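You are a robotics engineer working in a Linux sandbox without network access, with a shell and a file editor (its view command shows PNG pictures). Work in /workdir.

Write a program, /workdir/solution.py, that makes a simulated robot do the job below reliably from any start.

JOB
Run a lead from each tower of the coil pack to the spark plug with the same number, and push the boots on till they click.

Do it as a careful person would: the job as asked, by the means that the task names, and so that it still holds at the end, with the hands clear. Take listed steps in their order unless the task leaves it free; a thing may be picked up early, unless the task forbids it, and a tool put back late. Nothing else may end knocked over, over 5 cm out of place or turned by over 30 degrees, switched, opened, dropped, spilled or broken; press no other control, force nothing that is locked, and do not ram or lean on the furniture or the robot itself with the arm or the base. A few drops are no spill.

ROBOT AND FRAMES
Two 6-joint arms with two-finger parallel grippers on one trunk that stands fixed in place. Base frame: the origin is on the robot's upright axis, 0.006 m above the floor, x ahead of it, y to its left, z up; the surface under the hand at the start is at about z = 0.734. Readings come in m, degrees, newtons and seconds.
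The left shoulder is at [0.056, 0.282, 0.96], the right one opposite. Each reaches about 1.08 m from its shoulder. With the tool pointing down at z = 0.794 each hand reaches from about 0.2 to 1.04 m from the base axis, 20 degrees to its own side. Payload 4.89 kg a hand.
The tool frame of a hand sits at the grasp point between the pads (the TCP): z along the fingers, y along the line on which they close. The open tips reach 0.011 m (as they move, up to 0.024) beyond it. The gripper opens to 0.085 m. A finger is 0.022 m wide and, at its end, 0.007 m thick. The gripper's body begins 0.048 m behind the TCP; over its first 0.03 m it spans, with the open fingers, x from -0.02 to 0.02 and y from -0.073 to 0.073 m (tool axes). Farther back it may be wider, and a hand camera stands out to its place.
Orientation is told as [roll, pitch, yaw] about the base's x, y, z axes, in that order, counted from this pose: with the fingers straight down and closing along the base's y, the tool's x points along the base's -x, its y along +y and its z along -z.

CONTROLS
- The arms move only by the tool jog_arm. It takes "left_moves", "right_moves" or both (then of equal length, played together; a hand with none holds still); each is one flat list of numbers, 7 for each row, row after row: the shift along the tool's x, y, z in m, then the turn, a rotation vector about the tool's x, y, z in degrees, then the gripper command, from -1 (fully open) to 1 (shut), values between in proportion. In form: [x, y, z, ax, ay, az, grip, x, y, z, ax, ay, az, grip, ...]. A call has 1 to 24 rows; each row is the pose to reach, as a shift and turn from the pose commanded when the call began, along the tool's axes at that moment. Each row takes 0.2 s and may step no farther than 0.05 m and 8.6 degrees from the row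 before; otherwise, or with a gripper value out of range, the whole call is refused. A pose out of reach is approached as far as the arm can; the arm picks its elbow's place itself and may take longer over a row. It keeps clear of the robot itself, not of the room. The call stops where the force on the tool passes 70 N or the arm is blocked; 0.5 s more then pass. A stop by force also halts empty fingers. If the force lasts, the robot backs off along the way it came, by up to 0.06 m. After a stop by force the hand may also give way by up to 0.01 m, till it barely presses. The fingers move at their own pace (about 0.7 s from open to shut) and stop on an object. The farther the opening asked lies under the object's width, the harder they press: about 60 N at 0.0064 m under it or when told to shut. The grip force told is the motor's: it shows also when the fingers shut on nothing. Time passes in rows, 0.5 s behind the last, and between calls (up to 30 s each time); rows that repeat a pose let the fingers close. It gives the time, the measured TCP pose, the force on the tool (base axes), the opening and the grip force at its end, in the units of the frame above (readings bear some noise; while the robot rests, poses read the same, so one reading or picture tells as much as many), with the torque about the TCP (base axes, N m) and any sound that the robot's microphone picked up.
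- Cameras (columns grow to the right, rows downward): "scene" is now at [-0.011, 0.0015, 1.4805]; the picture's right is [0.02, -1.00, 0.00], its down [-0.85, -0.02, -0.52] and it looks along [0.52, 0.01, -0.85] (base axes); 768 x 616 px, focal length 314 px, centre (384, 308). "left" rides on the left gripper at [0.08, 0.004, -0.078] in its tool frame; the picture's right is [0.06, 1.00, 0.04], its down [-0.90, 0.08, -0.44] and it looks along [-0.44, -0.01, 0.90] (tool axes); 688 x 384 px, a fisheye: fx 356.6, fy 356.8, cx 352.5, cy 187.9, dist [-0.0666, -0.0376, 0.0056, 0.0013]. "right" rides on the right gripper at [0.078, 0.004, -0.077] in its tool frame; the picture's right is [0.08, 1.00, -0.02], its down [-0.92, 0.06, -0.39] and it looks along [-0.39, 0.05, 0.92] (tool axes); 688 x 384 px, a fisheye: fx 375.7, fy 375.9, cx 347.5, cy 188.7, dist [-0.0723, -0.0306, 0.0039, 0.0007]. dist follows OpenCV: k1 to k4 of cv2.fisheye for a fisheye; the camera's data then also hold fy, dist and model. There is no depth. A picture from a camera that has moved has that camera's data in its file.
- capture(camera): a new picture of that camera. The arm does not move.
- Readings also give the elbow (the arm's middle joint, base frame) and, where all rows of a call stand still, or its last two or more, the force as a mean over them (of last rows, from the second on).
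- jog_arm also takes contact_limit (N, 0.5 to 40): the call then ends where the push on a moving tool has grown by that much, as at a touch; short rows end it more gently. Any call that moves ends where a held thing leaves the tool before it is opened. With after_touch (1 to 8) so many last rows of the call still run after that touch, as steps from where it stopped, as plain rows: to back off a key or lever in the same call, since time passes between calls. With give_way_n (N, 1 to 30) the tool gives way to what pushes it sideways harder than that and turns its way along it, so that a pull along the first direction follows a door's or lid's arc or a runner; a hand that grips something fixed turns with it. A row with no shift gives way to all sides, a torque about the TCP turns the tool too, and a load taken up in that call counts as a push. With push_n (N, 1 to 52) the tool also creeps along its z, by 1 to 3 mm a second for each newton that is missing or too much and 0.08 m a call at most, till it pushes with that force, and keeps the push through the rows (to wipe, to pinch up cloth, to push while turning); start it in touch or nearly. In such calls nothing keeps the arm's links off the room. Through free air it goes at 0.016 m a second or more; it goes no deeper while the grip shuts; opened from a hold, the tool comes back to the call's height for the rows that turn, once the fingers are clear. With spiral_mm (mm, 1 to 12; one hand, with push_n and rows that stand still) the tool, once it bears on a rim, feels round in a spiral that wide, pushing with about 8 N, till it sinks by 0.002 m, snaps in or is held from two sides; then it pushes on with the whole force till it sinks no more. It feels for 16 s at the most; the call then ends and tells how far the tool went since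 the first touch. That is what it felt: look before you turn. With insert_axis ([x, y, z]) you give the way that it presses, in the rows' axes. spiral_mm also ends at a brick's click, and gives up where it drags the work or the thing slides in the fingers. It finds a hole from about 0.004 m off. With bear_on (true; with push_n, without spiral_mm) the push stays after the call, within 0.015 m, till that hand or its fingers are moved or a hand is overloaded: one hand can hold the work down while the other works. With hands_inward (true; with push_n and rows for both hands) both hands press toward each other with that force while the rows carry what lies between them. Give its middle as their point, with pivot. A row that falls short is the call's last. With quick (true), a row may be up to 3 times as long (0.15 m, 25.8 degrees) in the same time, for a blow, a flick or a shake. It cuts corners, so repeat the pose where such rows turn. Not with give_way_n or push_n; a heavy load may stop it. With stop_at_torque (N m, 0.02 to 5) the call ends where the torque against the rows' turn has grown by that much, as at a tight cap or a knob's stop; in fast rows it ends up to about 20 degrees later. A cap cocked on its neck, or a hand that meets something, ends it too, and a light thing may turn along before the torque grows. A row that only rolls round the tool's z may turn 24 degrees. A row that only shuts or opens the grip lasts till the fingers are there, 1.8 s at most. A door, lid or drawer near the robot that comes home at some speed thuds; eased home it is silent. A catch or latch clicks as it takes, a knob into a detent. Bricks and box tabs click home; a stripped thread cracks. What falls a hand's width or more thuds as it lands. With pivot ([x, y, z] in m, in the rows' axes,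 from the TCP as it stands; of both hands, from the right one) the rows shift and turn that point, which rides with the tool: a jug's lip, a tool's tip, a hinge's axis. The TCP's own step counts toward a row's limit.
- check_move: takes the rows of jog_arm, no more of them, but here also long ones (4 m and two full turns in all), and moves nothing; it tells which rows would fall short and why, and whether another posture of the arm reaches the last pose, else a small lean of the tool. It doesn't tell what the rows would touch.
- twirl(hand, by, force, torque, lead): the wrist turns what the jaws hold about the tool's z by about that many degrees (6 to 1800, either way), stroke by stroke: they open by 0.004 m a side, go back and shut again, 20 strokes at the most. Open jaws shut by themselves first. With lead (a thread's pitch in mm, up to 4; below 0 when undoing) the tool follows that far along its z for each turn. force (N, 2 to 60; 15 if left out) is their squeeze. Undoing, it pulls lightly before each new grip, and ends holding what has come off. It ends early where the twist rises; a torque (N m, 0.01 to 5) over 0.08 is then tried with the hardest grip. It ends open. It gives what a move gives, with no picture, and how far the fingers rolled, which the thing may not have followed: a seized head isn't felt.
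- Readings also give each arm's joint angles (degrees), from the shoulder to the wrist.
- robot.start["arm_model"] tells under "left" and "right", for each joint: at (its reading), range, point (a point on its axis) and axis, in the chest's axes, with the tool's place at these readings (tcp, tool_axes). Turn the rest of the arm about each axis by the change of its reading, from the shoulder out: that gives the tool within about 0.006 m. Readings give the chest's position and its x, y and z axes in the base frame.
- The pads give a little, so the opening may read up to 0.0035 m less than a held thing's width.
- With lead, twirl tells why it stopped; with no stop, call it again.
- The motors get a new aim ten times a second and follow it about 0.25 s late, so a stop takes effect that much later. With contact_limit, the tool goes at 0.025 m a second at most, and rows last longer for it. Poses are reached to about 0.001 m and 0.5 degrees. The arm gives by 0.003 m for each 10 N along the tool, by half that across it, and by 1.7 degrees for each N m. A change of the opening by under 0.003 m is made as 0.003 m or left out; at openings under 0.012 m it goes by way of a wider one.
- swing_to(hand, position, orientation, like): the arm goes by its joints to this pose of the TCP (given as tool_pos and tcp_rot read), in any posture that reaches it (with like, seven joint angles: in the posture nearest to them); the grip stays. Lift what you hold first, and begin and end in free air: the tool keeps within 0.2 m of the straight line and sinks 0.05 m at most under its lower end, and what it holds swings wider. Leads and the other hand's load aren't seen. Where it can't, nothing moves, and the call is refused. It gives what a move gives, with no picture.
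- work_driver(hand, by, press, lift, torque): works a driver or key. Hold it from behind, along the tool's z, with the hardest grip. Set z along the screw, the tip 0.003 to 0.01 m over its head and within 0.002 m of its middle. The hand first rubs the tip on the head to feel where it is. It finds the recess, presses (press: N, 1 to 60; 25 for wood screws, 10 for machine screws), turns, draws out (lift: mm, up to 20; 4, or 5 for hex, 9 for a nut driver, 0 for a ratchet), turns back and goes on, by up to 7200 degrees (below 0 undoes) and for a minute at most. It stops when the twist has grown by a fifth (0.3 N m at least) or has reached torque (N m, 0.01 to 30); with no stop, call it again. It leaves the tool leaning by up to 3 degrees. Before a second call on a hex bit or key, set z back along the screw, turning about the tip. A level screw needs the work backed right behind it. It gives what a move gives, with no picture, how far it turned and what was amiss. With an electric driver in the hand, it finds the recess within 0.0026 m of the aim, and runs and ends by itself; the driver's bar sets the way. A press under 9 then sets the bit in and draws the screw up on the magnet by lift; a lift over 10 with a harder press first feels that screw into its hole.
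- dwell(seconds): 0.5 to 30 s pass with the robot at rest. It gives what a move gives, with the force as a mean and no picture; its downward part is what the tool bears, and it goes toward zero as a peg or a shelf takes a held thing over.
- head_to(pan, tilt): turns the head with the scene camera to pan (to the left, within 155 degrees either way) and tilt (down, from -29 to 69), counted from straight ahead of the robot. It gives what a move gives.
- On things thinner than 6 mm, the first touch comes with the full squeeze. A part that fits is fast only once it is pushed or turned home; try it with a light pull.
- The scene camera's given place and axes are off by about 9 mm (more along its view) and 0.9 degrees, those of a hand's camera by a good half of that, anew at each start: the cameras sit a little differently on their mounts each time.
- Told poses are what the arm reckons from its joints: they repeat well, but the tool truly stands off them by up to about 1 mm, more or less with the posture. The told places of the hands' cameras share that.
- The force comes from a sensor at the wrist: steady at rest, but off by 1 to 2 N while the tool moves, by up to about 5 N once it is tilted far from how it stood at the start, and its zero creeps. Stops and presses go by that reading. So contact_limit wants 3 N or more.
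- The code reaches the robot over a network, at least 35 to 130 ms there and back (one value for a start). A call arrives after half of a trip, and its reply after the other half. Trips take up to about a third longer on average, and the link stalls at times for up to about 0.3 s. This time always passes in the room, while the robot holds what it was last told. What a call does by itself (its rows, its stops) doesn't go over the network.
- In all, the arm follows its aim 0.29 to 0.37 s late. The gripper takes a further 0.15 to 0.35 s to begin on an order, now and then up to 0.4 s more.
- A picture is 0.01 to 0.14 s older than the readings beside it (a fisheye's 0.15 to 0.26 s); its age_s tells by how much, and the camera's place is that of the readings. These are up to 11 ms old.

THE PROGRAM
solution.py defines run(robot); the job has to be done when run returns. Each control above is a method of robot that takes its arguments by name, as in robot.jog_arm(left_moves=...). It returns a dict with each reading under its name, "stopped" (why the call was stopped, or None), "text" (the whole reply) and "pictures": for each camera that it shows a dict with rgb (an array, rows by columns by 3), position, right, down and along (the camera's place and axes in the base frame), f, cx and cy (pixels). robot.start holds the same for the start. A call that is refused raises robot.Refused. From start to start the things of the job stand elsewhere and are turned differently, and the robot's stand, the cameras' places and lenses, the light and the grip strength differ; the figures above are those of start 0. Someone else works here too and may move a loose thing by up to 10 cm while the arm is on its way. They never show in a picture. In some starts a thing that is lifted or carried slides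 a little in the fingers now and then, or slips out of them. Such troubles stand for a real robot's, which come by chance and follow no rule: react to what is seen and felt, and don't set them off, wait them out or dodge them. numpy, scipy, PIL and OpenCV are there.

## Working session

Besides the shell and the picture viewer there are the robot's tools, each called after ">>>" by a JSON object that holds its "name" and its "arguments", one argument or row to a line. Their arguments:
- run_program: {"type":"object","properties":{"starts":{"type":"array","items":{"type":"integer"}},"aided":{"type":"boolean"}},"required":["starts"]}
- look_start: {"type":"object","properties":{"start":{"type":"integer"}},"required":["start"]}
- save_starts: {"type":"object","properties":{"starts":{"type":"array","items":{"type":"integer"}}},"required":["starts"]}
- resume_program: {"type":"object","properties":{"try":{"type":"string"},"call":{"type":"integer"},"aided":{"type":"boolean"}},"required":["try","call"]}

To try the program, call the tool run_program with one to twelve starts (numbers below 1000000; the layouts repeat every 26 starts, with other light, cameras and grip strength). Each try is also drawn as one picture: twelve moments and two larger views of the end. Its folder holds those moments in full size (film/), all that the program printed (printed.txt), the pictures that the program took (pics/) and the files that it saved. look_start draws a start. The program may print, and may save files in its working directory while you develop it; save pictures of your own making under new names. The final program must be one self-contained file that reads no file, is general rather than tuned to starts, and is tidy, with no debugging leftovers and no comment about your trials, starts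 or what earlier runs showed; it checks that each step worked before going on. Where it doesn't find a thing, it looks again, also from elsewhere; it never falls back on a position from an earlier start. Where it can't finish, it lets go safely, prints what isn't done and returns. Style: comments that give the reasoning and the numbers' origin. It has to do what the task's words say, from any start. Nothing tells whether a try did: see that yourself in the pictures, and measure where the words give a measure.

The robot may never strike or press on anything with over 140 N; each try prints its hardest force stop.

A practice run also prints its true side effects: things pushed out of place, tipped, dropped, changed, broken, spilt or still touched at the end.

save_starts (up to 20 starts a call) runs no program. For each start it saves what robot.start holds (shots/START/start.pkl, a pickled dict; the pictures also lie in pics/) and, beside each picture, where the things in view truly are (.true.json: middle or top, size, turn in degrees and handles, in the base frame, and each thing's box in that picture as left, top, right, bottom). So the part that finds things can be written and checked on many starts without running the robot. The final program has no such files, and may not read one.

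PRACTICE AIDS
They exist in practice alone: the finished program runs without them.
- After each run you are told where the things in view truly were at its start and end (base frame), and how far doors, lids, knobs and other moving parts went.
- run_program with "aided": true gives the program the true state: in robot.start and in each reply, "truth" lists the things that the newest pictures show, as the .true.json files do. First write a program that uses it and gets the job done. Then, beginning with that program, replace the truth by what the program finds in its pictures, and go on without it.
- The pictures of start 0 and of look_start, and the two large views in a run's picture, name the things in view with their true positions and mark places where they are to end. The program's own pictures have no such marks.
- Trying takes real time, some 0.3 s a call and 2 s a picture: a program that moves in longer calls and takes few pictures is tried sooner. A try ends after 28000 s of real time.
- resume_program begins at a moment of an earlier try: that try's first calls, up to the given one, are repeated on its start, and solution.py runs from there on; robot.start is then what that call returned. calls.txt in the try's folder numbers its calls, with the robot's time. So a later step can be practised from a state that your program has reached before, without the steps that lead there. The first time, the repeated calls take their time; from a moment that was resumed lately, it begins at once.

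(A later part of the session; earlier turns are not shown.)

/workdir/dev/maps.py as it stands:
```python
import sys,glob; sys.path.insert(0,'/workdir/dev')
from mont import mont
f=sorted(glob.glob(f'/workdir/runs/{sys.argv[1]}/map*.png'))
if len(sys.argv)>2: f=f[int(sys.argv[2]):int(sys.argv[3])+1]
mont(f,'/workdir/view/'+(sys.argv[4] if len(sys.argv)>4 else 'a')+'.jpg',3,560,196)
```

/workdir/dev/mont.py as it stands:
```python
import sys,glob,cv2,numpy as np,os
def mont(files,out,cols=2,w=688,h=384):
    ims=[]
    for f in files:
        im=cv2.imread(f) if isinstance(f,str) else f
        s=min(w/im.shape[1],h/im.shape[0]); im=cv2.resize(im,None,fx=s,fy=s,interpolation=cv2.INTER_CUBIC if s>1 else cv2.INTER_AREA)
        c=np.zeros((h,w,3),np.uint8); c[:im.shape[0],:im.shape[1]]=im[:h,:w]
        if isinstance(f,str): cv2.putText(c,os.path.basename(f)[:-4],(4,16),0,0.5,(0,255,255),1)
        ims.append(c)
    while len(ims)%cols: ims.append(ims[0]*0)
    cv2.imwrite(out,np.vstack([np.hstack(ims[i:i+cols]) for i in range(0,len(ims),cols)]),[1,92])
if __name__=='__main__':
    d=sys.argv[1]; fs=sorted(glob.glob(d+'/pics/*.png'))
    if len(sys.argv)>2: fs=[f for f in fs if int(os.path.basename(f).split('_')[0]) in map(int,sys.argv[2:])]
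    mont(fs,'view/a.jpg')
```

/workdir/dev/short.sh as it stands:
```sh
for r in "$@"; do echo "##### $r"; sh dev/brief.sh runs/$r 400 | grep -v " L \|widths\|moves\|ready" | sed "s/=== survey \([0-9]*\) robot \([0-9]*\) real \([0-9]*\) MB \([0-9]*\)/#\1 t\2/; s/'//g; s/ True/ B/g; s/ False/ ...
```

>>> {"name": "run_program", "arguments": {
  "starts": [52,113,48,43,40,42,45,38]
}}

```text
start 52: the program ran to its end; ended at 963 s after 670 calls; force stops 0; side effects: none; picture: runs/022_start52/film.png
truly, at the start (base frame, m): plug lead middle [0.22, -0.093, 0.736]; lead boot middle [0.234, 0.166, 0.744], turned 5.0 degrees; lead boot middle [0.28, -0.349, 0.743], turned -162.0 degrees; plug lead middle [0.393, -0.039, 0.739]; lead boot middle [0.351, 0.223, 0.743], turned 16.0 degrees; lead boot middle [0.41, -0.304, 0.743], turned 0.0 degrees; plug lead middle [0.329, 0.088, 0.739]; lead boot middle [0.276, 0.343, 0.743], turned -158.0 degrees; lead boot middle [0.299, -0.171, 0.743], turned -19.0 degrees; plug lead middle [0.448, 0.085, 0.739]; lead boot middle [0.428, 0.263, 0.743], turned -18.0 degrees; lead boot middle [0.518, -0.082, 0.743], turned 21.0 degrees; lead chart middle [0.755, -0.308, 0.86], turned -85.0 degrees
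truly, at the end (base frame, m): plug lead middle [0.371, -0.119, 0.773]; lead boot middle [0.484, 0.049, 0.794], turned 95.0 degrees; lead boot middle [0.478, -0.291, 0.794], turned 85.0 degrees; plug lead middle [0.385, 0.02, 0.781]; lead boot middle [0.487, 0.209, 0.794], turned -89.0 degrees; lead boot middle [0.48, -0.171, 0.794], turned -93.0 degrees; plug lead middle [0.383, -0.06, 0.783]; lead boot middle [0.486, 0.129, 0.794], turned -81.0 degrees; lead boot middle [0.479, -0.251, 0.794], turned 166.0 degrees; plug lead middle [0.39, -0.125, 0.787]; lead boot middle [0.483, -0.031, 0.794], turned -102.0 degrees; lead boot middle [0.479, -0.211, 0.794], turned 64.0 degrees
                                                                                                                                                                                                                                                                                                                                                                                                                                                                                                                                                                                                                                                                                                                                                                                                                                                                                                                                                                                                                                                                                                                                                                                                                                                                                                                                                                                                                                                                                                                                                                                                                                                                                                                                                                            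                                                                                                                                                                                                                                                                                                                                                                                                                                                                                                                                                                                                                                                                                                                                                                                                                      .

start 113: the program ran to its end; ended at 728 s after 555 calls; force stops 0; side effects: wj lead1 a on the floor; wj lead1 b was dropped, not set down; picture: runs/022_start113/film.png
truly, at the start (base frame, m): plug lead middle [0.224, 0.161, 0.737]; lead boot middle [0.227, 0.416, 0.757], turned 127.0 degrees; lead boot middle [0.325, -0.07, 0.754], turned 38.0 degrees; plug lead middle [0.379, -0.061, 0.751]; lead boot middle [0.32, 0.197, 0.754], turned -166.0 degrees; lead boot middle [0.431, -0.321, 0.754], turned -179.0 degrees; plug lead middle [0.399, 0.014, 0.754]; lead boot middle [0.423, 0.278, 0.754], turned 170.0 degrees; lead boot middle [0.413, -0.25, 0.763], turned 19.0 degrees; plug lead middle [0.519, -0.028, 0.75]; lead boot middle [0.53, 0.156, 0.754], turned -11.0 degrees; lead boot middle [0.551, -0.21, 0.754], turned -163.0 degrees; lead chart middle [0.792, -0.169, 0.877], turned -82.0 degrees
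truly, at the end (base frame, m): plug lead middle [0.253, -0.294, 0.025]; lead boot middle [0.014, -0.185, 0.055], turned 67.0 degrees; plug lead middle [0.398, -0.043, 0.79]; lead boot middle [0.502, 0.132, 0.805], turned 100.0 degrees; lead boot middle [0.517, -0.207, 0.805], turned 88.0 degrees; plug lead middle [0.404, 0.098, 0.795]; lead boot middle [0.494, 0.292, 0.805], turned 90.0 degrees; lead boot middle [0.511, -0.087, 0.804], turned -96.0 degrees; plug lead middle [0.417, -0.043, 0.794]; lead boot middle [0.505, 0.052, 0.805], turned -85.0 degrees; lead boot middle [0.513, -0.127, 0.805], turned -98.0 degrees; lead chart middle [0.792, -0.169, 0.877], turned -82.0 degrees
                                                                                                                                                                                                                                                                                                                                                                                                                                                                                                                                                                                                                                                                                                                                                                                                                                                                                                                                                                                                                                                                                                                                                                                                                                                                                                                                                                                                                                                                                                                                                                                                                                                                                                                                                                         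                                                                                                                                                                                                                                                                                                                                                                                                                                                                                                                                                                                                                                                                                                                                                                                                                         .

start 48: the program ran to its end; ended at 813 s after 636 calls; force stops 0; side effects: none; picture: runs/022_start48/film.png
truly, at the start (base frame, m): plug lead middle [0.292, 0.181, 0.752]; lead boot middle [0.309, 0.442, 0.756], turned -14.0 degrees; lead boot middle [0.361, -0.068, 0.756], turned -151.0 degrees; plug lead middle [0.397, 0.03, 0.752]; lead boot middle [0.351, 0.291, 0.756], turned -165.0 degrees; lead boot middle [0.399, -0.235, 0.756], turned -5.0 degrees; plug lead middle [0.455, 0.027, 0.752]; lead boot middle [0.434, 0.29, 0.756], turned 172.0 degrees; lead boot middle [0.536, -0.223, 0.756], turned -156.0 degrees; plug lead middle [0.423, 0.189, 0.756]; lead boot middle [0.403, 0.371, 0.756], turned -13.0 degrees; lead boot middle [0.466, 0.008, 0.758], turned -144.0 degrees; lead chart middle [0.86, -0.256, 0.885], turned -86.0 degrees
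truly, at the end (base frame, m): plug lead middle [0.456, 0.095, 0.797]; lead boot middle [0.541, 0.292, 0.807], turned 117.0 degrees; lead boot middle [0.569, -0.086, 0.807], turned -140.0 degrees; plug lead middle [0.456, -0.046, 0.785]; lead boot middle [0.552, 0.133, 0.807], turned 101.0 degrees; lead boot middle [0.578, -0.206, 0.807], turned -158.0 degrees; plug lead middle [0.463, 0.015, 0.792]; lead boot middle [0.547, 0.212, 0.807], turned -76.0 degrees; lead boot middle [0.575, -0.166, 0.807], turned -93.0 degrees; plug lead middle [0.474, -0.048, 0.796]; lead boot middle [0.558, 0.053, 0.807], turned 94.0 degrees; lead boot middle [0.572, -0.126, 0.807], turned 105.0 degrees
                                                                                                                                                                                                                                                                                                                                                                                                                                                                                                                                                                                                                                                                                                                                                                                                                                                                                                                                                                                                                                                                                                                                                                                                                                                                                                                                                                                                                                                                                                                                                                                                                                                                                                                                                                       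                                                                                                                                                                                                                                                                                                                                                                                                                                                                                                                                                                                                                                                                                                                                                                                                                           .

start 43: the program ran to its end; ended at 1340 s after 988 calls; force stops 0; side effects: wj lead4 a on the floor; wj lead4 b on the floor; picture: runs/022_start43/film.png
truly, at the start (base frame, m): plug lead middle [0.643, 0.002, 0.737]; lead boot middle [0.604, 0.253, 0.741], turned -154.0 degrees; lead boot middle [0.57, -0.244, 0.741], turned -28.0 degrees; plug lead middle [0.69, -0.175, 0.737]; lead boot middle [0.731, 0.087, 0.741], turned 171.0 degrees; lead boot middle [0.649, -0.437, 0.741], turned -8.0 degrees; plug lead middle [0.745, -0.068, 0.737]; lead boot middle [0.74, 0.196, 0.741], turned 14.0 degrees; lead boot middle [0.72, -0.331, 0.741], turned -8.0 degrees; plug lead middle [0.751, -0.112, 0.741]; lead boot middle [0.787, 0.069, 0.741], turned 167.0 degrees; lead boot middle [0.75, -0.296, 0.742], turned 0.0 degrees
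truly, at the end (base frame, m): plug lead middle [0.662, -0.08, 0.778]; lead boot middle [0.755, 0.112, 0.792], turned 91.0 degrees; lead boot middle [0.764, -0.267, 0.792], turned -91.0 degrees; plug lead middle [0.66, 0.0, 0.781]; lead boot middle [0.753, 0.192, 0.792], turned -71.0 degrees; lead boot middle [0.762, -0.187, 0.792], turned -94.0 degrees; plug lead middle [0.652, -0.14, 0.771]; lead boot middle [0.757, 0.032, 0.792], turned 90.0 degrees; lead boot middle [0.765, -0.307, 0.792], turned 92.0 degrees; plug lead middle [0.286, -0.017, -0.003]; lead boot middle [0.21, -0.186, 0.001], turned 153.0 degrees; lead boot middle [0.35, 0.158, 0.001], turned -18.0 degrees; lead chart middle [1.067, -0.344, 0.86], turned -86.0 degrees
                                                                                                                                                                                                                                                                                                                                                                                                                                                                                                                                                                                                                                                                                                                                                                                                                                                                                                                                                                                                                                                                                                                                                                                                                                                                                                                                                                                                                                                                                                                                                                                                                                                                                                                 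                                                                                                                                                                                                                                                                                                                                                                                                                                                                                                                                                                                                                                                                                                                                                                                                                                                                                 .

start 40: the program ran to its end; ended at 574 s after 479 calls; force stops 0; side effects: none; picture: runs/022_start40/film.png
truly, at the start (base frame, m): plug lead middle [0.599, 0.097, 0.745]; lead boot middle [0.633, 0.361, 0.75], turned 172.0 degrees; lead boot middle [0.565, -0.168, 0.75], turned -5.0 degrees; plug lead middle [0.628, -0.031, 0.745]; lead boot middle [0.65, 0.234, 0.75], turned 174.0 degrees; lead boot middle [0.595, -0.295, 0.75], turned 169.0 degrees; plug lead middle [0.709, -0.004, 0.745]; lead boot middle [0.731, 0.258, 0.75], turned -177.0 degrees; lead boot middle [0.625, -0.255, 0.75], turned -25.0 degrees; plug lead middle [0.804, -0.046, 0.745]; lead boot middle [0.834, 0.138, 0.75], turned 1.0 degrees; lead boot middle [0.77, -0.229, 0.75], turned 8.0 degrees
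truly, at the end (base frame, m): plug lead middle [0.717, 0.006, 0.792]; lead boot middle [0.828, 0.19, 0.8], turned -178.0 degrees; lead boot middle [0.804, -0.189, 0.801], turned 32.0 degrees; plug lead middle [0.713, -0.074, 0.786]; lead boot middle [0.823, 0.11, 0.8], turned 95.0 degrees; lead boot middle [0.799, -0.269, 0.8], turned 34.0 degrees; plug lead middle [0.697, -0.134, 0.778]; lead boot middle [0.818, 0.03, 0.8], turned 92.0 degrees; lead boot middle [0.797, -0.309, 0.8], turned 84.0 degrees; plug lead middle [0.715, -0.135, 0.791]; lead boot middle [0.813, -0.05, 0.8], turned 86.0 degrees; lead boot middle [0.802, -0.229, 0.8], turned 86.0 degrees
                                                                                                                                                                                                                                                                                                                                                                                                                                                                                                                                                                                                                                                                                                                                                                                                                                                                                                                                                                                                                                                                                                                                                                                                                                                                                                                                                                                                                                                                                                                                                                                                                                                                                                                                                                                              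                                                                                                                                                                                                                                                                                                                                                                                                                                                                                                                                                                                                                                                                                                                                                                                                    .

start 42: the program ran to its end; ended at 561 s after 439 calls; force stops 0; side effects: none; picture: runs/022_start42/film.png
truly, at the start (base frame, m): plug lead middle [0.415, 0.066, 0.75]; lead boot middle [0.468, 0.327, 0.753], turned 166.0 degrees; lead boot middle [0.38, -0.198, 0.753], turned -7.0 degrees; plug lead middle [0.42, -0.085, 0.748]; lead boot middle [0.405, 0.181, 0.753], turned 180.0 degrees; lead boot middle [0.42, -0.345, 0.753], turned 162.0 degrees; plug lead middle [0.536, 0.06, 0.748]; lead boot middle [0.517, 0.322, 0.753], turned -167.0 degrees; lead boot middle [0.485, -0.198, 0.753], turned -19.0 degrees; plug lead middle [0.616, 0.091, 0.749]; lead boot middle [0.581, 0.274, 0.753], turned -168.0 degrees; lead boot middle [0.619, -0.091, 0.753], turned -24.0 degrees
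truly, at the end (base frame, m): plug lead middle [0.511, 0.021, 0.791]; lead boot middle [0.586, 0.221, 0.803], turned 99.0 degrees; lead boot middle [0.633, -0.155, 0.804], turned 97.0 degrees; plug lead middle [0.521, -0.06, 0.79]; lead boot middle [0.596, 0.142, 0.803], turned 96.0 degrees; lead boot middle [0.642, -0.234, 0.803], turned -111.0 degrees; plug lead middle [0.518, -0.121, 0.78]; lead boot middle [0.606, 0.062, 0.803], turned 42.0 degrees; lead boot middle [0.647, -0.274, 0.803], turned -132.0 degrees; plug lead middle [0.537, -0.125, 0.793]; lead boot middle [0.616, -0.017, 0.803], turned 93.0 degrees; lead boot middle [0.638, -0.195, 0.803], turned 96.0 degrees
                                                                                                                                                                                                                                                                                                                                                                                                                                                                                                                                                                                                                                                                                                                                                                                                                                                                                                                                                                                                                                                                                                                                                                                                                                                                                                                                                                                                                                                                                                                                                                                                                                                                                                                                                                             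                                                                                                                                                                                                                                                                                                                                                                                                                                                                                                                                                                                                                                                                                                                                                                                                                     .

start 45: the program ran to its end; ended at 927 s after 718 calls; force stops 0; side effects: none; picture: runs/022_start45/film.png
truly, at the start (base frame, m): plug lead middle [0.425, 0.043, 0.753]; lead boot middle [0.396, 0.304, 0.757], turned -157.0 degrees; lead boot middle [0.4, -0.222, 0.757], turned -9.0 degrees; plug lead middle [0.497, -0.043, 0.755]; lead boot middle [0.527, 0.221, 0.758], turned -26.0 degrees; lead boot middle [0.439, -0.279, 0.757], turned 112.0 degrees; plug lead middle [0.484, 0.075, 0.756]; lead boot middle [0.462, 0.341, 0.757], turned -176.0 degrees; lead boot middle [0.517, -0.189, 0.757], turned 7.0 degrees; plug lead middle [0.472, 0.036, 0.76]; lead boot middle [0.361, 0.179, 0.758], turned 39.0 degrees; lead boot middle [0.554, -0.124, 0.76], turned -134.0 degrees
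truly, at the end (base frame, m): plug lead middle [0.512, -0.062, 0.798]; lead boot middle [0.593, 0.137, 0.808], turned 127.0 degrees; lead boot middle [0.631, -0.24, 0.808], turned 97.0 degrees; plug lead middle [0.518, -0.131, 0.778]; lead boot middle [0.602, 0.058, 0.807], turned 93.0 degrees; lead boot middle [0.635, -0.28, 0.808], turned 100.0 degrees; plug lead middle [0.54, 0.008, 0.808]; lead boot middle [0.587, 0.216, 0.808], turned 98.0 degrees; lead boot middle [0.623, -0.161, 0.808], turned 94.0 degrees; plug lead middle [0.534, -0.131, 0.819]; lead boot middle [0.61, -0.022, 0.808], turned -85.0 degrees; lead boot middle [0.627, -0.201, 0.808], turned -85.0 degrees
                                                                                                                                                                                                                                                                                                                                                                                                                                                                                                                                                                                                                                                                                                                                                                                                                                                                                                                                                                                                                                                                                                                                                                                                                                                                                                                                                                                                                                                                                                                                                                                                                                                                                                                                                                              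                                                                                                                                                                                                                                                                                                                                                                                                                                                                                                                                                                                                                                                                                                                                                                                                                    .

start 38: the program ran to its end; ended at 631 s after 500 calls; force stops 0; side effects: none; picture: runs/022_start38/film.png
truly, at the start (base frame, m): plug lead middle [0.39, 0.023, 0.743]; lead boot middle [0.466, 0.276, 0.747], turned -21.0 degrees; lead boot middle [0.363, -0.239, 0.747], turned 177.0 degrees; plug lead middle [0.498, -0.175, 0.745]; lead boot middle [0.614, 0.063, 0.747], turned -34.0 degrees; lead boot middle [0.431, -0.429, 0.747], turned 174.0 degrees; plug lead middle [0.522, 0.054, 0.745]; lead boot middle [0.522, 0.319, 0.747], turned 175.0 degrees; lead boot middle [0.539, -0.211, 0.749], turned -33.0 degrees; plug lead middle [0.577, -0.015, 0.748]; lead boot middle [0.596, 0.167, 0.747], turned -8.0 degrees; lead boot middle [0.601, -0.197, 0.747], turned -175.0 degrees; lead chart middle [0.828, -0.37, 0.879], turned -96.0 degrees
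truly, at the end (base frame, m): plug lead middle [0.502, -0.012, 0.786]; lead boot middle [0.624, 0.163, 0.798], turned -113.0 degrees; lead boot middle [0.573, -0.213, 0.798], turned 83.0 degrees; plug lead middle [0.472, -0.151, 0.776]; lead boot middle [0.603, 0.005, 0.798], turned -97.0 degrees; lead boot middle [0.557, -0.332, 0.798], turned -98.0 degrees; plug lead middle [0.492, -0.091, 0.782]; lead boot middle [0.613, 0.084, 0.798], turned 40.0 degrees; lead boot middle [0.562, -0.292, 0.798], turned 124.0 degrees; plug lead middle [0.489, -0.146, 0.793]; lead boot middle [0.592, -0.074, 0.798], turned -103.0 degrees; lead boot middle [0.568, -0.253, 0.798], turned -95.0 degrees
                                                                                                                                                                                                                                                                                                                                                                                                                                                                                                                                                                                                                                                                                                                                                                                                                                                                                                                                                                                                                                                                                                                                                                                                                                                                                                                                                                                                                                                                                                                                                                                                                                                                                                                                                                     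                                                                                                                                                                                                                                                                                                                                                                                                                                                                                                                                                                                                                                                                                                                                                                                                                             .
```

```bash
cd /workdir; cat dev/brief.sh; W=260 sh dev/short.sh 022_start113 022_start43; python dev/maps.py 022_start113 0 5; python dev/maps.py 022_start43 0 17 b
```

```text
grep -v "on post\|\. start \|\. seat \|\. pull\|in hand\|   true\|\. F \|hover\|heard: snap\|MOVE FAILED\|clicked on and\|^    *\.$\|from left to" $1/printed.txt | sed 's/array//g; s/the force on the tool changed by as much as was asked[^[]*/CONTACT /; s/([0-9.]*, [0-9.]*, [0-9.]*) //; s/[(,)]//g; s/  */ /g' | cut -c1-${2:-220}
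##### 022_start113
#0 t36 step 2 [right [-.232 -.235 .009] -51 0 0 0 B] [[-.222 -.315] -83] REPLY 81.9 None [heard: thud thud thud] [right [-.2218 -.3148 .0474] [-.2 .2 .6] .056]
#1 t100 step 0 [left [-.119 .11 .009] 76 0 0 0 B right [-.152 -.419 .018] -87 0 0 0 B] [[-.269 .01] 98 [-.195 -.515] -82]
#2 t165 step 1 [left [-.231 -.021 .011] 95 0 0 0 B right [-.22 -.553 .011] -85 0 0 0 B] [[-.232 .057] 99 [-.158 -.47] -82]
#3 t224 step 2 [right [-.042 -.214 .005] 97 -4.5 0 0 c] [[-.154 -.294] 105] REPLY 243.4 stopped in row 11 right hand: CONTACT [] [right [-.0434 -.2136 .0255] [.3 -. .8] .016]
#4 t282 step 1 [left [-.119 -.098 .01] 74 0 0 0 B right [-.093 -.458 .009] -65 0 0 0 B] None shift left -.4 shift right -.2 sl 1 34 28.5; plug 4: click heard; the boot stands a pull of 6 N sr 1 18 28.4; tower 4: click heard; the boot stands a pull of 6 N
#5 t380 step 0 [left [-.233 .057 .01] 100 0 0 0 B right [-.16 -.471 .011] -82 0 0 0 B] None shift left .0 shift right .0 sl 1 28 29.8; plug 3: click heard; the boot stands a pull of 4 N sr 1 47 27.9; tower 3: click heard; the boot stands a pull of 6 N
#6 t480 step 0 [left [-.273 .012 .01] 98 0 0 0 B right [-.198 -.516 .009] -82 0 0 0 B] None shift left -.4 shift right 11.0 a boot has slid in the fingers putting the lead down to take it anew REPLY 534.5 stopped in row 11 right hand: CONTACT [] [left [-.2734 
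#7 t558 step 0 [left [-.272 .019 .01] 100 0 0 0 B right [-.2 -.51 .009] -82 0 0 0 B] None shift left .0 shift right .2 sl 1 24 28.7; plug 1: click heard; the boot stands a pull of 5 N sr 1 22 28.3; tower 1: click heard; the boot stands a pull of 3 N
#8 t655 step None None None
#9 t684 step None None None
#10 t718 step None None None not finished no lead was found that a hand can take; no boot is fast on: plug 2 tower 2 

##### 022_start43
#0 t33 step 1 [left [-.087 -.062 .004] 77 .0 0 0 c right [-.165 -.508 .009] -100 0 0 0 B] [[-.252 -.11] 109 [-.097 -.535] -70]
#1 t111 step 1 [left [-.059 .125 .01] 103 -9 30 0 B right [-.092 -.403 .01] -98 0 10 0 B] [[-.261 .049] 110 [-.072 -.46] -70]
#2 t181 step 3 [right [-.054 -.208 .006] -92 .0 0 0 c] [[-.204 -.388] -96]
#3 t242 step 2 [left [-.276 -.033 .009] 111 0 0 0 B right [-.094 -.534 .009] -70 0 0 0 B] [[-.286 -.027] 90 [-.286 -.56] -90] REPLY 282.4 stopped in row 6 right hand: CONTACT [] [left [-.286 -.0276 .0415] [-.5 -.7 -.2] .0173 right [-.2854 -.5612 .044] [-.2 1.3
#4 t303 step 1 [left [-.253 .03 .009] 121 0 0 0 B right [-.096 -.477 .009] -73 0 0 0 B] None shift left .4 shift right -.2 sl 1 32 28.7; plug 3: click heard; the boot stands a pull of 4 N sr 1 37 28.7; tower 3: click heard; the boot stands a pull of 3 N
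#5 t394 step 0 [left [-.194 .186 .009] 114 0 0 0 B right [-.24 -.313 .009] -120 0 0 0 B] None shift left -.4 shift right -.2 sl 1 34 28.4; plug 2: click heard; the boot stands a pull of 3 N sr 1 29 29.2; tower 2: click heard; the boot stands a pull of 6 N
#6 t483 step 0 [left [-.291 -.029 .009] 90 0 0 0 B right [-.292 -.518 .012] -87 .0 0 0 c] [[-.229 -.05] 93 [-.195 -.537] -85]
#7 t538 step 0 [left [-.231 -.049 .009] 92 0 0 0 B right [-.2 -.54 .011] -83 .0 0 0 c] [[-.244 -.047] 86 [-.278 -.537] -92]
#8 t593 step 0 [left [-.244 -.046 .009] 84 0 0 0 B right [-.282 -.536 .009] -92 .0 0 0 c] [[-.203 -.013] 89 [-.203 -.504] -89]
#9 t648 step 0 [left [-.206 -.013 .009] 87 0 0 0 B right [-.208 -.506 .011] -90 .0 0 0 c] [[-.247 -.011] 87 [-.281 -.503] -94]
#10 t703 step 0 [left [-.247 -.011 .009] 84 0 0 0 B right [-.286 -.502 .01] -90 .0 0 0 c] [[-.206 -.018] 90 [-.206 -.51] -89]
#11 t758 step 0 [left [-.206 -.017 .009] 87 0 0 0 B right [-.21 -.512 .011] -90 .0 0 0 c] [[-.199 -.007] 82 [-.268 -.497] -98]
#12 t811 step 0 [left [-.2 -.007 .009] 79 0 0 0 B right [-.272 -.496 .012] -96 .0 0 0 c] [[-.279 -.002] 90 [-.279 -.496] -88]
#13 t864 step 0 [left [-.281 -.002 .009] 84 0 0 0 B] [[-.101 .238] 68]
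#14 t924 step 1 [left [-.101 .239 .009] 69 0 0 0 B right [-.229 -.277 .009] -101 0 0 0 B] [[-.093 .343] 70 [-.275 -.157] -110]
#15 t980 step 1 [left [-.092 .344 .009] 70 0 0 0 B right [-.273 -.157 .01] -111 0 0 0 B] [[-.251 .18] 94 [-.213 -.352] -86] REPLY 100.1 stopped in row 11 right hand: CONTACT [] [left [-.0928 .3431 .0279] [-.2 .1 -.7] .0248 right [-.2731 -.1581 .0297] [-.9 .9 3
#16 t1043 step 0 [left [-.252 .18 .008] 93 0 0 0 B right [-.214 -.352 .009] -86 0 0 0 B] None shift left -.6 shift right .0 sl 1 50 29.7; plug 1: click heard; the boot stands a pull of 4 N sr 0 50 34.6; threaded right 1.1 REPLY 1128.2 None [heard: pop] [left [
#17 t1184 step 0 [left [-.253 .178 .009] 94 0 0 0 B right [-.215 -.353 .009] -85 0 0 0 B] None shift left -1.2 shift right .2 sl 1 32 28.8; plug 1: click heard; the boot stands a pull of 6 N sr 1 40 28.8; tower 1: click heard; the boot stands a pull of 7 N
#18 t1276 step None None None
#19 t1302 step None None None
#20 t1331 step None None None not finished no lead was found that a hand can take; no boot is fast on: plug 4 tower 4 
```

View /workdir/view/a.jpg

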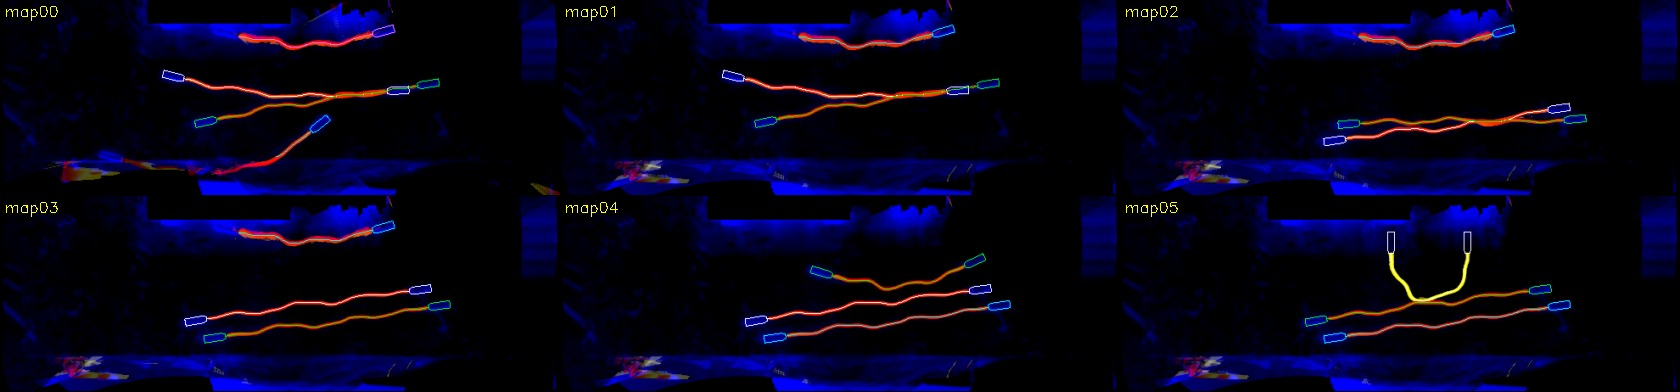

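View /workdir/view/b.jpg

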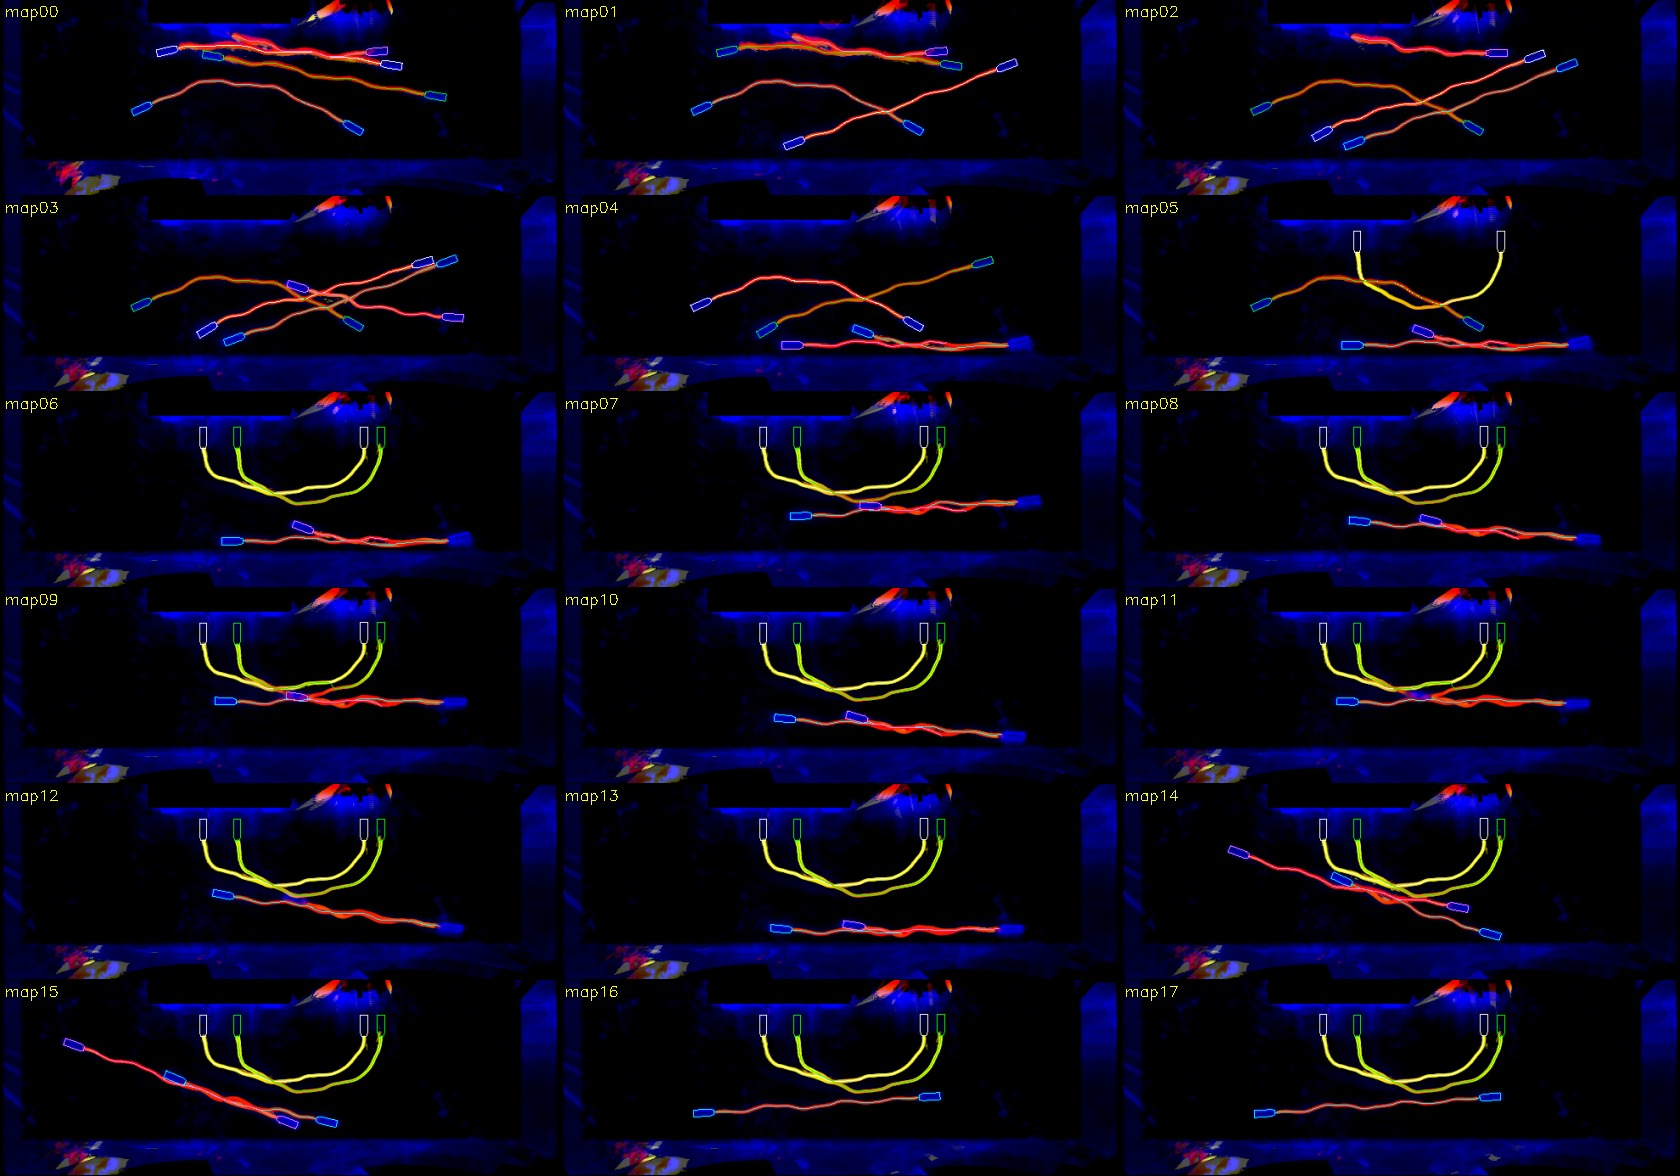

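```bash
cd /workdir && sh dev/brief.sh runs/022_start43 170 | grep "survey\|ready\|moves\| L " | sed -n '1,200p' | awk '/survey (3|4|6|14|15) /{p=1;print;next} /survey/{p=0} p'; grep -n "seat right\|start right\|threaded" runs/022_start43/printed.txt | sed -n '25,50p'; W=200 sh dev/short.sh 022_start52 022_start45 022_start48 | sed 's/[a-z]* [0-9]: click heard; the boot stands a pull of//g; s/ 0 0 0 / /g'
```

```text
=== survey 3 robot 242 real 500 MB 378
 . L 0.488 [[-0.254 0.03 0.009] 121 [-0.096 -0.477 0.009] -74]
 . L 0.488 [[-0.194 0.186 0.009] 114 [-0.239 -0.313 0.009] -120]
 . L 0.487 [[-0.276 -0.033 0.009] 111 [-0.094 -0.534 0.009] -70]
 . L 0.329 [[-0.153 -0.183 0.012] 73 [-0.225 -0.548 0.009] -94]
 . ready [2 1 1 2] waiting [3]
 . moves [0.023 0 2 0.224 0 1 0.192 0 1 0.2 1 2 0.01 2 2 0.094 3 1 0.025 3 1]
=== survey 4 robot 303 real 616 MB 378
 . L 0.488 [[-0.194 0.186 0.009] 114 [-0.24 -0.313 0.009] -120]
 . L 0.487 [[-0.253 0.03 0.009] 121 [-0.096 -0.477 0.009] -73]
 . L 0.324 [[-0.259 -0.196 0.009] 70 None]
 . L 0.342 [[-0.291 -0.029 0.009] 90 None]
 . ready [1 0 0 1] waiting []
=== survey 6 robot 483 real 1020 MB 378
 . L 0.488 [[-0.291 -0.029 0.009] 90 None]
 . L 0.18 [[-0.259 -0.196 0.009] 70 None]
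 . ready [] waiting []
 . moves [-0.135 0 2 0.041 0 1 0.047 0 1 0.133 1 1 0.123 1 1]
=== survey 14 robot 924 real 1899 MB 378
 . L 0.326 [[-0.164 -0.005 0.009] 65 [-0.293 -0.354 0.011] -106]
 . L 0.489 [[-0.101 0.239 0.009] 69 [-0.229 -0.277 0.009] -101]
 . ready [1 1] waiting [0]
 . moves [0.08 0 1 0.155 0 1 0.003 1 2]
=== survey 15 robot 980 real 1998 MB 378
 . L 0.325 [[-0.171 0.106 0.009] 67 [-0.273 -0.25 0.01 ] -103]
 . L 0.488 [[-0.092 0.344 0.009] 70 [-0.273 -0.157 0.01 ] -111]
 . ready [] waiting []
 . moves [0.141 0 1 0.044 0 1 -0.037 1 2 0.065 1 1 0.152 1 1]
146:  . seat right 20.9 [-13.4011   0.0972   1.5   ]
147:  . seat right 21.5 [-17.6912   0.5925   1.    ]
148:  . seat right 23.0 [-22.0923   0.5901   1.7   ]
149:  . seat right 25.6 [-20.6526  -2.1425   1.3   ]
151:  . seat right 27.8 [-22.7077  -0.0964   0.2   ]
152:  . seat right 29.1 [-28.7151  -0.3633   1.2   ]
325:  . start right -1.7 [1.4174 0.7688 0.1   ] [-0.3 -0.2]
326:  . start right 0.3 [-6.4984  0.1442  1.4   ] [-0.3  0.4]
327:  . start right 0.3 [-17.6533  -2.209    3.2   ] [-0.1  0.1]
328:  . start right 0.1 [-0.18    0.9042  0.1   ] [0.2 3.4]
329:  . start right 4.0 [0.3155 0.6932 1.4   ] [0.  3.5]
330:  . start right 8.2 [-0.571  1.313  2.5  ] [0.  4.7]
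331:  . start right 11.7 [-2.3772  1.053   2.8   ] [0.1 5.1]
348:  . seat right 13.6 [-0.2622  1.7062  1.2   ]
349:  . seat right 17.3 [ 0.1955 -0.2044  1.7   ]
350:  . seat right 19.2 [-0.0867  0.6021  1.2   ]
351:  . seat right 22.1 [-0.4821  0.8109  1.1   ]
352:  . seat right 24.4 [0.9109 0.4799 0.6   ]
353:  . seat right 27.3 [-0.2977  0.1066  2.8   ]
354:  . seat right 28.5 [-1.7796  0.9397  1.9   ]
355:  . seat right 28.6 [-8.3868  0.6862  3.6   ]
356:  . seat right 28.5 [-18.7442  -1.7847   3.6   ]
357:  . seat right 28.5 [-23.6031   0.1235   3.3   ]
358:  . seat right 28.5 [-32.2054   0.1143   2.    ]
359:  . seat right 28.5 [-38.3549  -2.0499   3.1   ]
360:  . seat right 28.5 [-47.5216  -0.4462   2.8   ]
##### 022_start52
#0 t34 step 1 [left [-.299 .073 .011] 69 B right [-.244 -.443 .009] -71 -18 0 0 B] [[-.253 -.047] 107 [-.104 -.544] -74]
#1 t112 step 0 [left [-.168 .089 .009] 108 .0 0 0 c right [-.118 -.318 .005] -87 .0 0 0 c] [[-.144 .111] 87 [-.172 -.299] -95] REPLY 138.4 stopped in row 11 right hand: CONTACT [] [left [-.1676 .0897 
#2 t176 step 3 [left [-.106 .174 .009] 77 B right [-.074 -.075 .004] -70 4.5 10 0 c] [[-.256 .111] 86 [-.276 -.143] -95]
#3 t245 step 1 [left [-.258 .112 .009] 74 B right [-.297 -.255 .009] -110 B] [[-.275 .085] 90 [-.275 -.284] -90]
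#4 t302 step 2 [left [-.261 .252 .009] 113 18 0 0 B right [-.228 -.265 .009] -107 B] [[-.086 .274] 86 [-.128 -.242] -95]
#5 t365 step 3 [left [-.092 .274 .01] 87 B right [-.13 -.213 .009] -96 .0 0 0 c] [[-.162 .352] 81 [-.23 -.132] -97]
#6 t428 step 1 [left [-.274 .082 .009] 77 B right [-.273 -.287 .009] -97 B] [[-.271 -.228] 110 [-.144 -.576] -70]
#7 t496 step 0 [left [-.142 .156 .009] 91 B right [-.17 -.378 .01] -93 B] [[-.096 .35] 70 [-.278 -.152] -110]
#8 t562 step 1 [left [-.167 -.025 .011] 98 B right [-.074 -.548 .011] -69 B] None shift left .0 shift right -.4 sl 1 42 29.1;  3 N sr 1 41 28.
#9 t662 step 1 [left [-.098 .352 .009] 71 B right [-.282 -.15 .009] -110 B] None shift left -.8 shift right -.2 sl 1 39 29.6;  4 N sr 1 24 29.
#10 t763 step 0 [left [-.165 .352 .01] 82 B right [-.237 -.178 .009] -96 B] None shift left -.4 shift right -.4 sl 1 39 28.7;  4 N sr 1 29 29.
#11 t862 step 0 [left [-.271 -.229 .01] 101 B right [-.142 -.576 .009] -81 B] None shift left .0 shift right -.4 sl 1 31 28.3;  4 N sr 1 33 29
#12 t963 done: all four leads are clicked on at both ends 

##### 022_start45
#0 t35 step 0 [left [-.279 .104 .01] 129 B right [-.114 -.218 .012] -66 B] [[-.276 .222] 90 [-.276 -.14] -90]
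#1 t106 step 2 [left [-.197 .324 .011] 74 B right [-.205 -.147 .012] -62 .0 0 0 c] [[-.126 .229] 77 [-.224 -.232] -102]
#2 t171 step 2 [left [-.105 .13 .01] 78 -9 0 0 B right [-.245 -.363 .009] -161 B] [[-.133 .087] 82 [-.201 -.42] -98]
#3 t235 step 2 [left [-.129 .089 .009] 75 B right [-.232 -.416 .011] -149 B] None shift left -.2 shift right .8 sl 1 49 28.1;  5 N sr 1 49 27.
#4 t339 step 1 [left [-.126 .23 .009] 76 B right [-.24 -.294 .01] -103 B] None shift left -.2 shift right 1.2 sl 1 59 27.8;  4 N sr 1 29 27.1;
#5 t437 step 1 [left [-.23 .227 .009] 107 B right [-.276 -.301 .009] -104 B] None shift left -.4 shift right .0 sl 1 63 26.8;  4 N sr 1 33 28.
#6 t539 step 0 [left [-.172 -. .03] 99 B right [-.193 -.353 .015] -95 B] [[-.211 -.] 86 [-.236 -.354] -94] MISS
#7 t580 step 0 [left [-.166 -.046 .033] 94 .0 0 0 c right [-.194 -.309 .021] -104 .0 0 0 c] [[-.216 -.064] 88 [-.216 -.329] -90] MISS
#8 t620 step 0 [left [-.168 -.069 .021] 90 .0 0 0 c] [[-.228 -.089] 94] MISS
#9 t658 step 0 [left [-.169 -.087 .029] 98 .0 0 0 c] [[-.219 -.107] 102] MISS
#10 t698 step 0 [left [-.179 -.102 .015] 81 .0 0 0 c] [[-.229 -.122] 85] MISS
#11 t736 step 0 [left [-.177 -.009 .026] 103 B right [-.19 -.286 .022] -106 .0 0 0 c] [[-.215 -.016] 90 [-.215 -.293] -91] REPLY 753.4 stopped in row 2 left hand: the held thing left the tool; t
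#12 t776 step 0 [left [-.18 -.012 .015] 103 B right [-.206 -.362 .011] -96 B] [[-.214 -.019] 90 [-.214 -.37] -91] REPLY 806.5 stopped in row 11 left hand: CONTACT [] [left [-.214 -.021 .03
#13 t829 step 0 [left [-.213 -.022 .013] 107 B right [-.212 -.369 .013] -102 B] None shift left -.2 shift right .0 sl 1 30 28.3;  4 N sr 1 28 
#14 t926 done: all four leads are clicked on at both ends 

##### 022_start48
#0 t34 step 3 [left [-.266 .288 .009] 72 9 0 0 B] [[-.154 .356] 60]
#1 t98 step 0 [left [-.228 .088 .009] 98 .0 0 0 c right [-.228 -.397 .009] -100 B] [[-.22 .059] 94 [-.186 -.425] -86]
#2 t158 step 0 [left [-.154 .127 .009] 83 B right [-.09 -.394 .009] -70 18 0 0 B] [[-.24 -.034] 106 [-.101 -.541] -74]
#3 t220 step 0 [left [-.238 -.031 .011] 111 B right [-.096 -.543 .009] -70 B] [[-.238 -.031] 89 [-.238 -.563] -90]
#4 t279 step 0 [left [-.181 .051 .009] 70 B] [[-.161 .071] 102]
#5 t328 step 0 [left [-.154 .08 .009] 73 B right [-.178 -.18 .004] -109 .0 0 0 c] [[-.165 .059] 94 [-.147 -.201] -86] REPLY 345.7 stopped in row 11 right hand: CONTACT [] [left [-.1548 .0809 .02
#6 t363 step 0 [left [-.167 .035 .009] 82 .0 0 0 c] [[-.147 .055] 110]
#7 t412 step 0 [left [-.125 .105 .009] 67 B right [-.174 -.157 .004] -105 .0 0 0 c] [[-.126 .087] 85 [-.145 -.179] -94]
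#8 t465 step 0 [left [-.127 .086 .009] 76 B right [-.159 -.284 .009] -103 B] None shift left -.2 shift right .0 sl 1 17 28.5;  5 N sr 1 19 28.
#9 t553 step 0 [left [-.224 .109 .009] 97 B right [-.187 -.425 .009] -89 B] None shift left .0 shift right .0 sl 1 21 29.2;  5 N sr 1 12 29.8;
#10 t638 step 0 [left [-.238 -.031 .009] 90 B right [-.239 -.565 .009] -90 B] None shift left -.8 shift right -.2 sl 1 14 28.6;  3 N sr 1 10 2
#11 t725 step 0 [left [-.158 .359 .009] 61 B right [-.275 -.154 .009] -91 B] None shift left -.2 shift right .0 sl 1 19 28.4;  6 N sr 1 14 3.0
#12 t813 done: all four leads are clicked on at both ends 
```

```bash
cd /workdir && python dev/maps.py 022_start52 0 11; python dev/maps.py 022_start45 0 11 b
```

```text
(no output)
```

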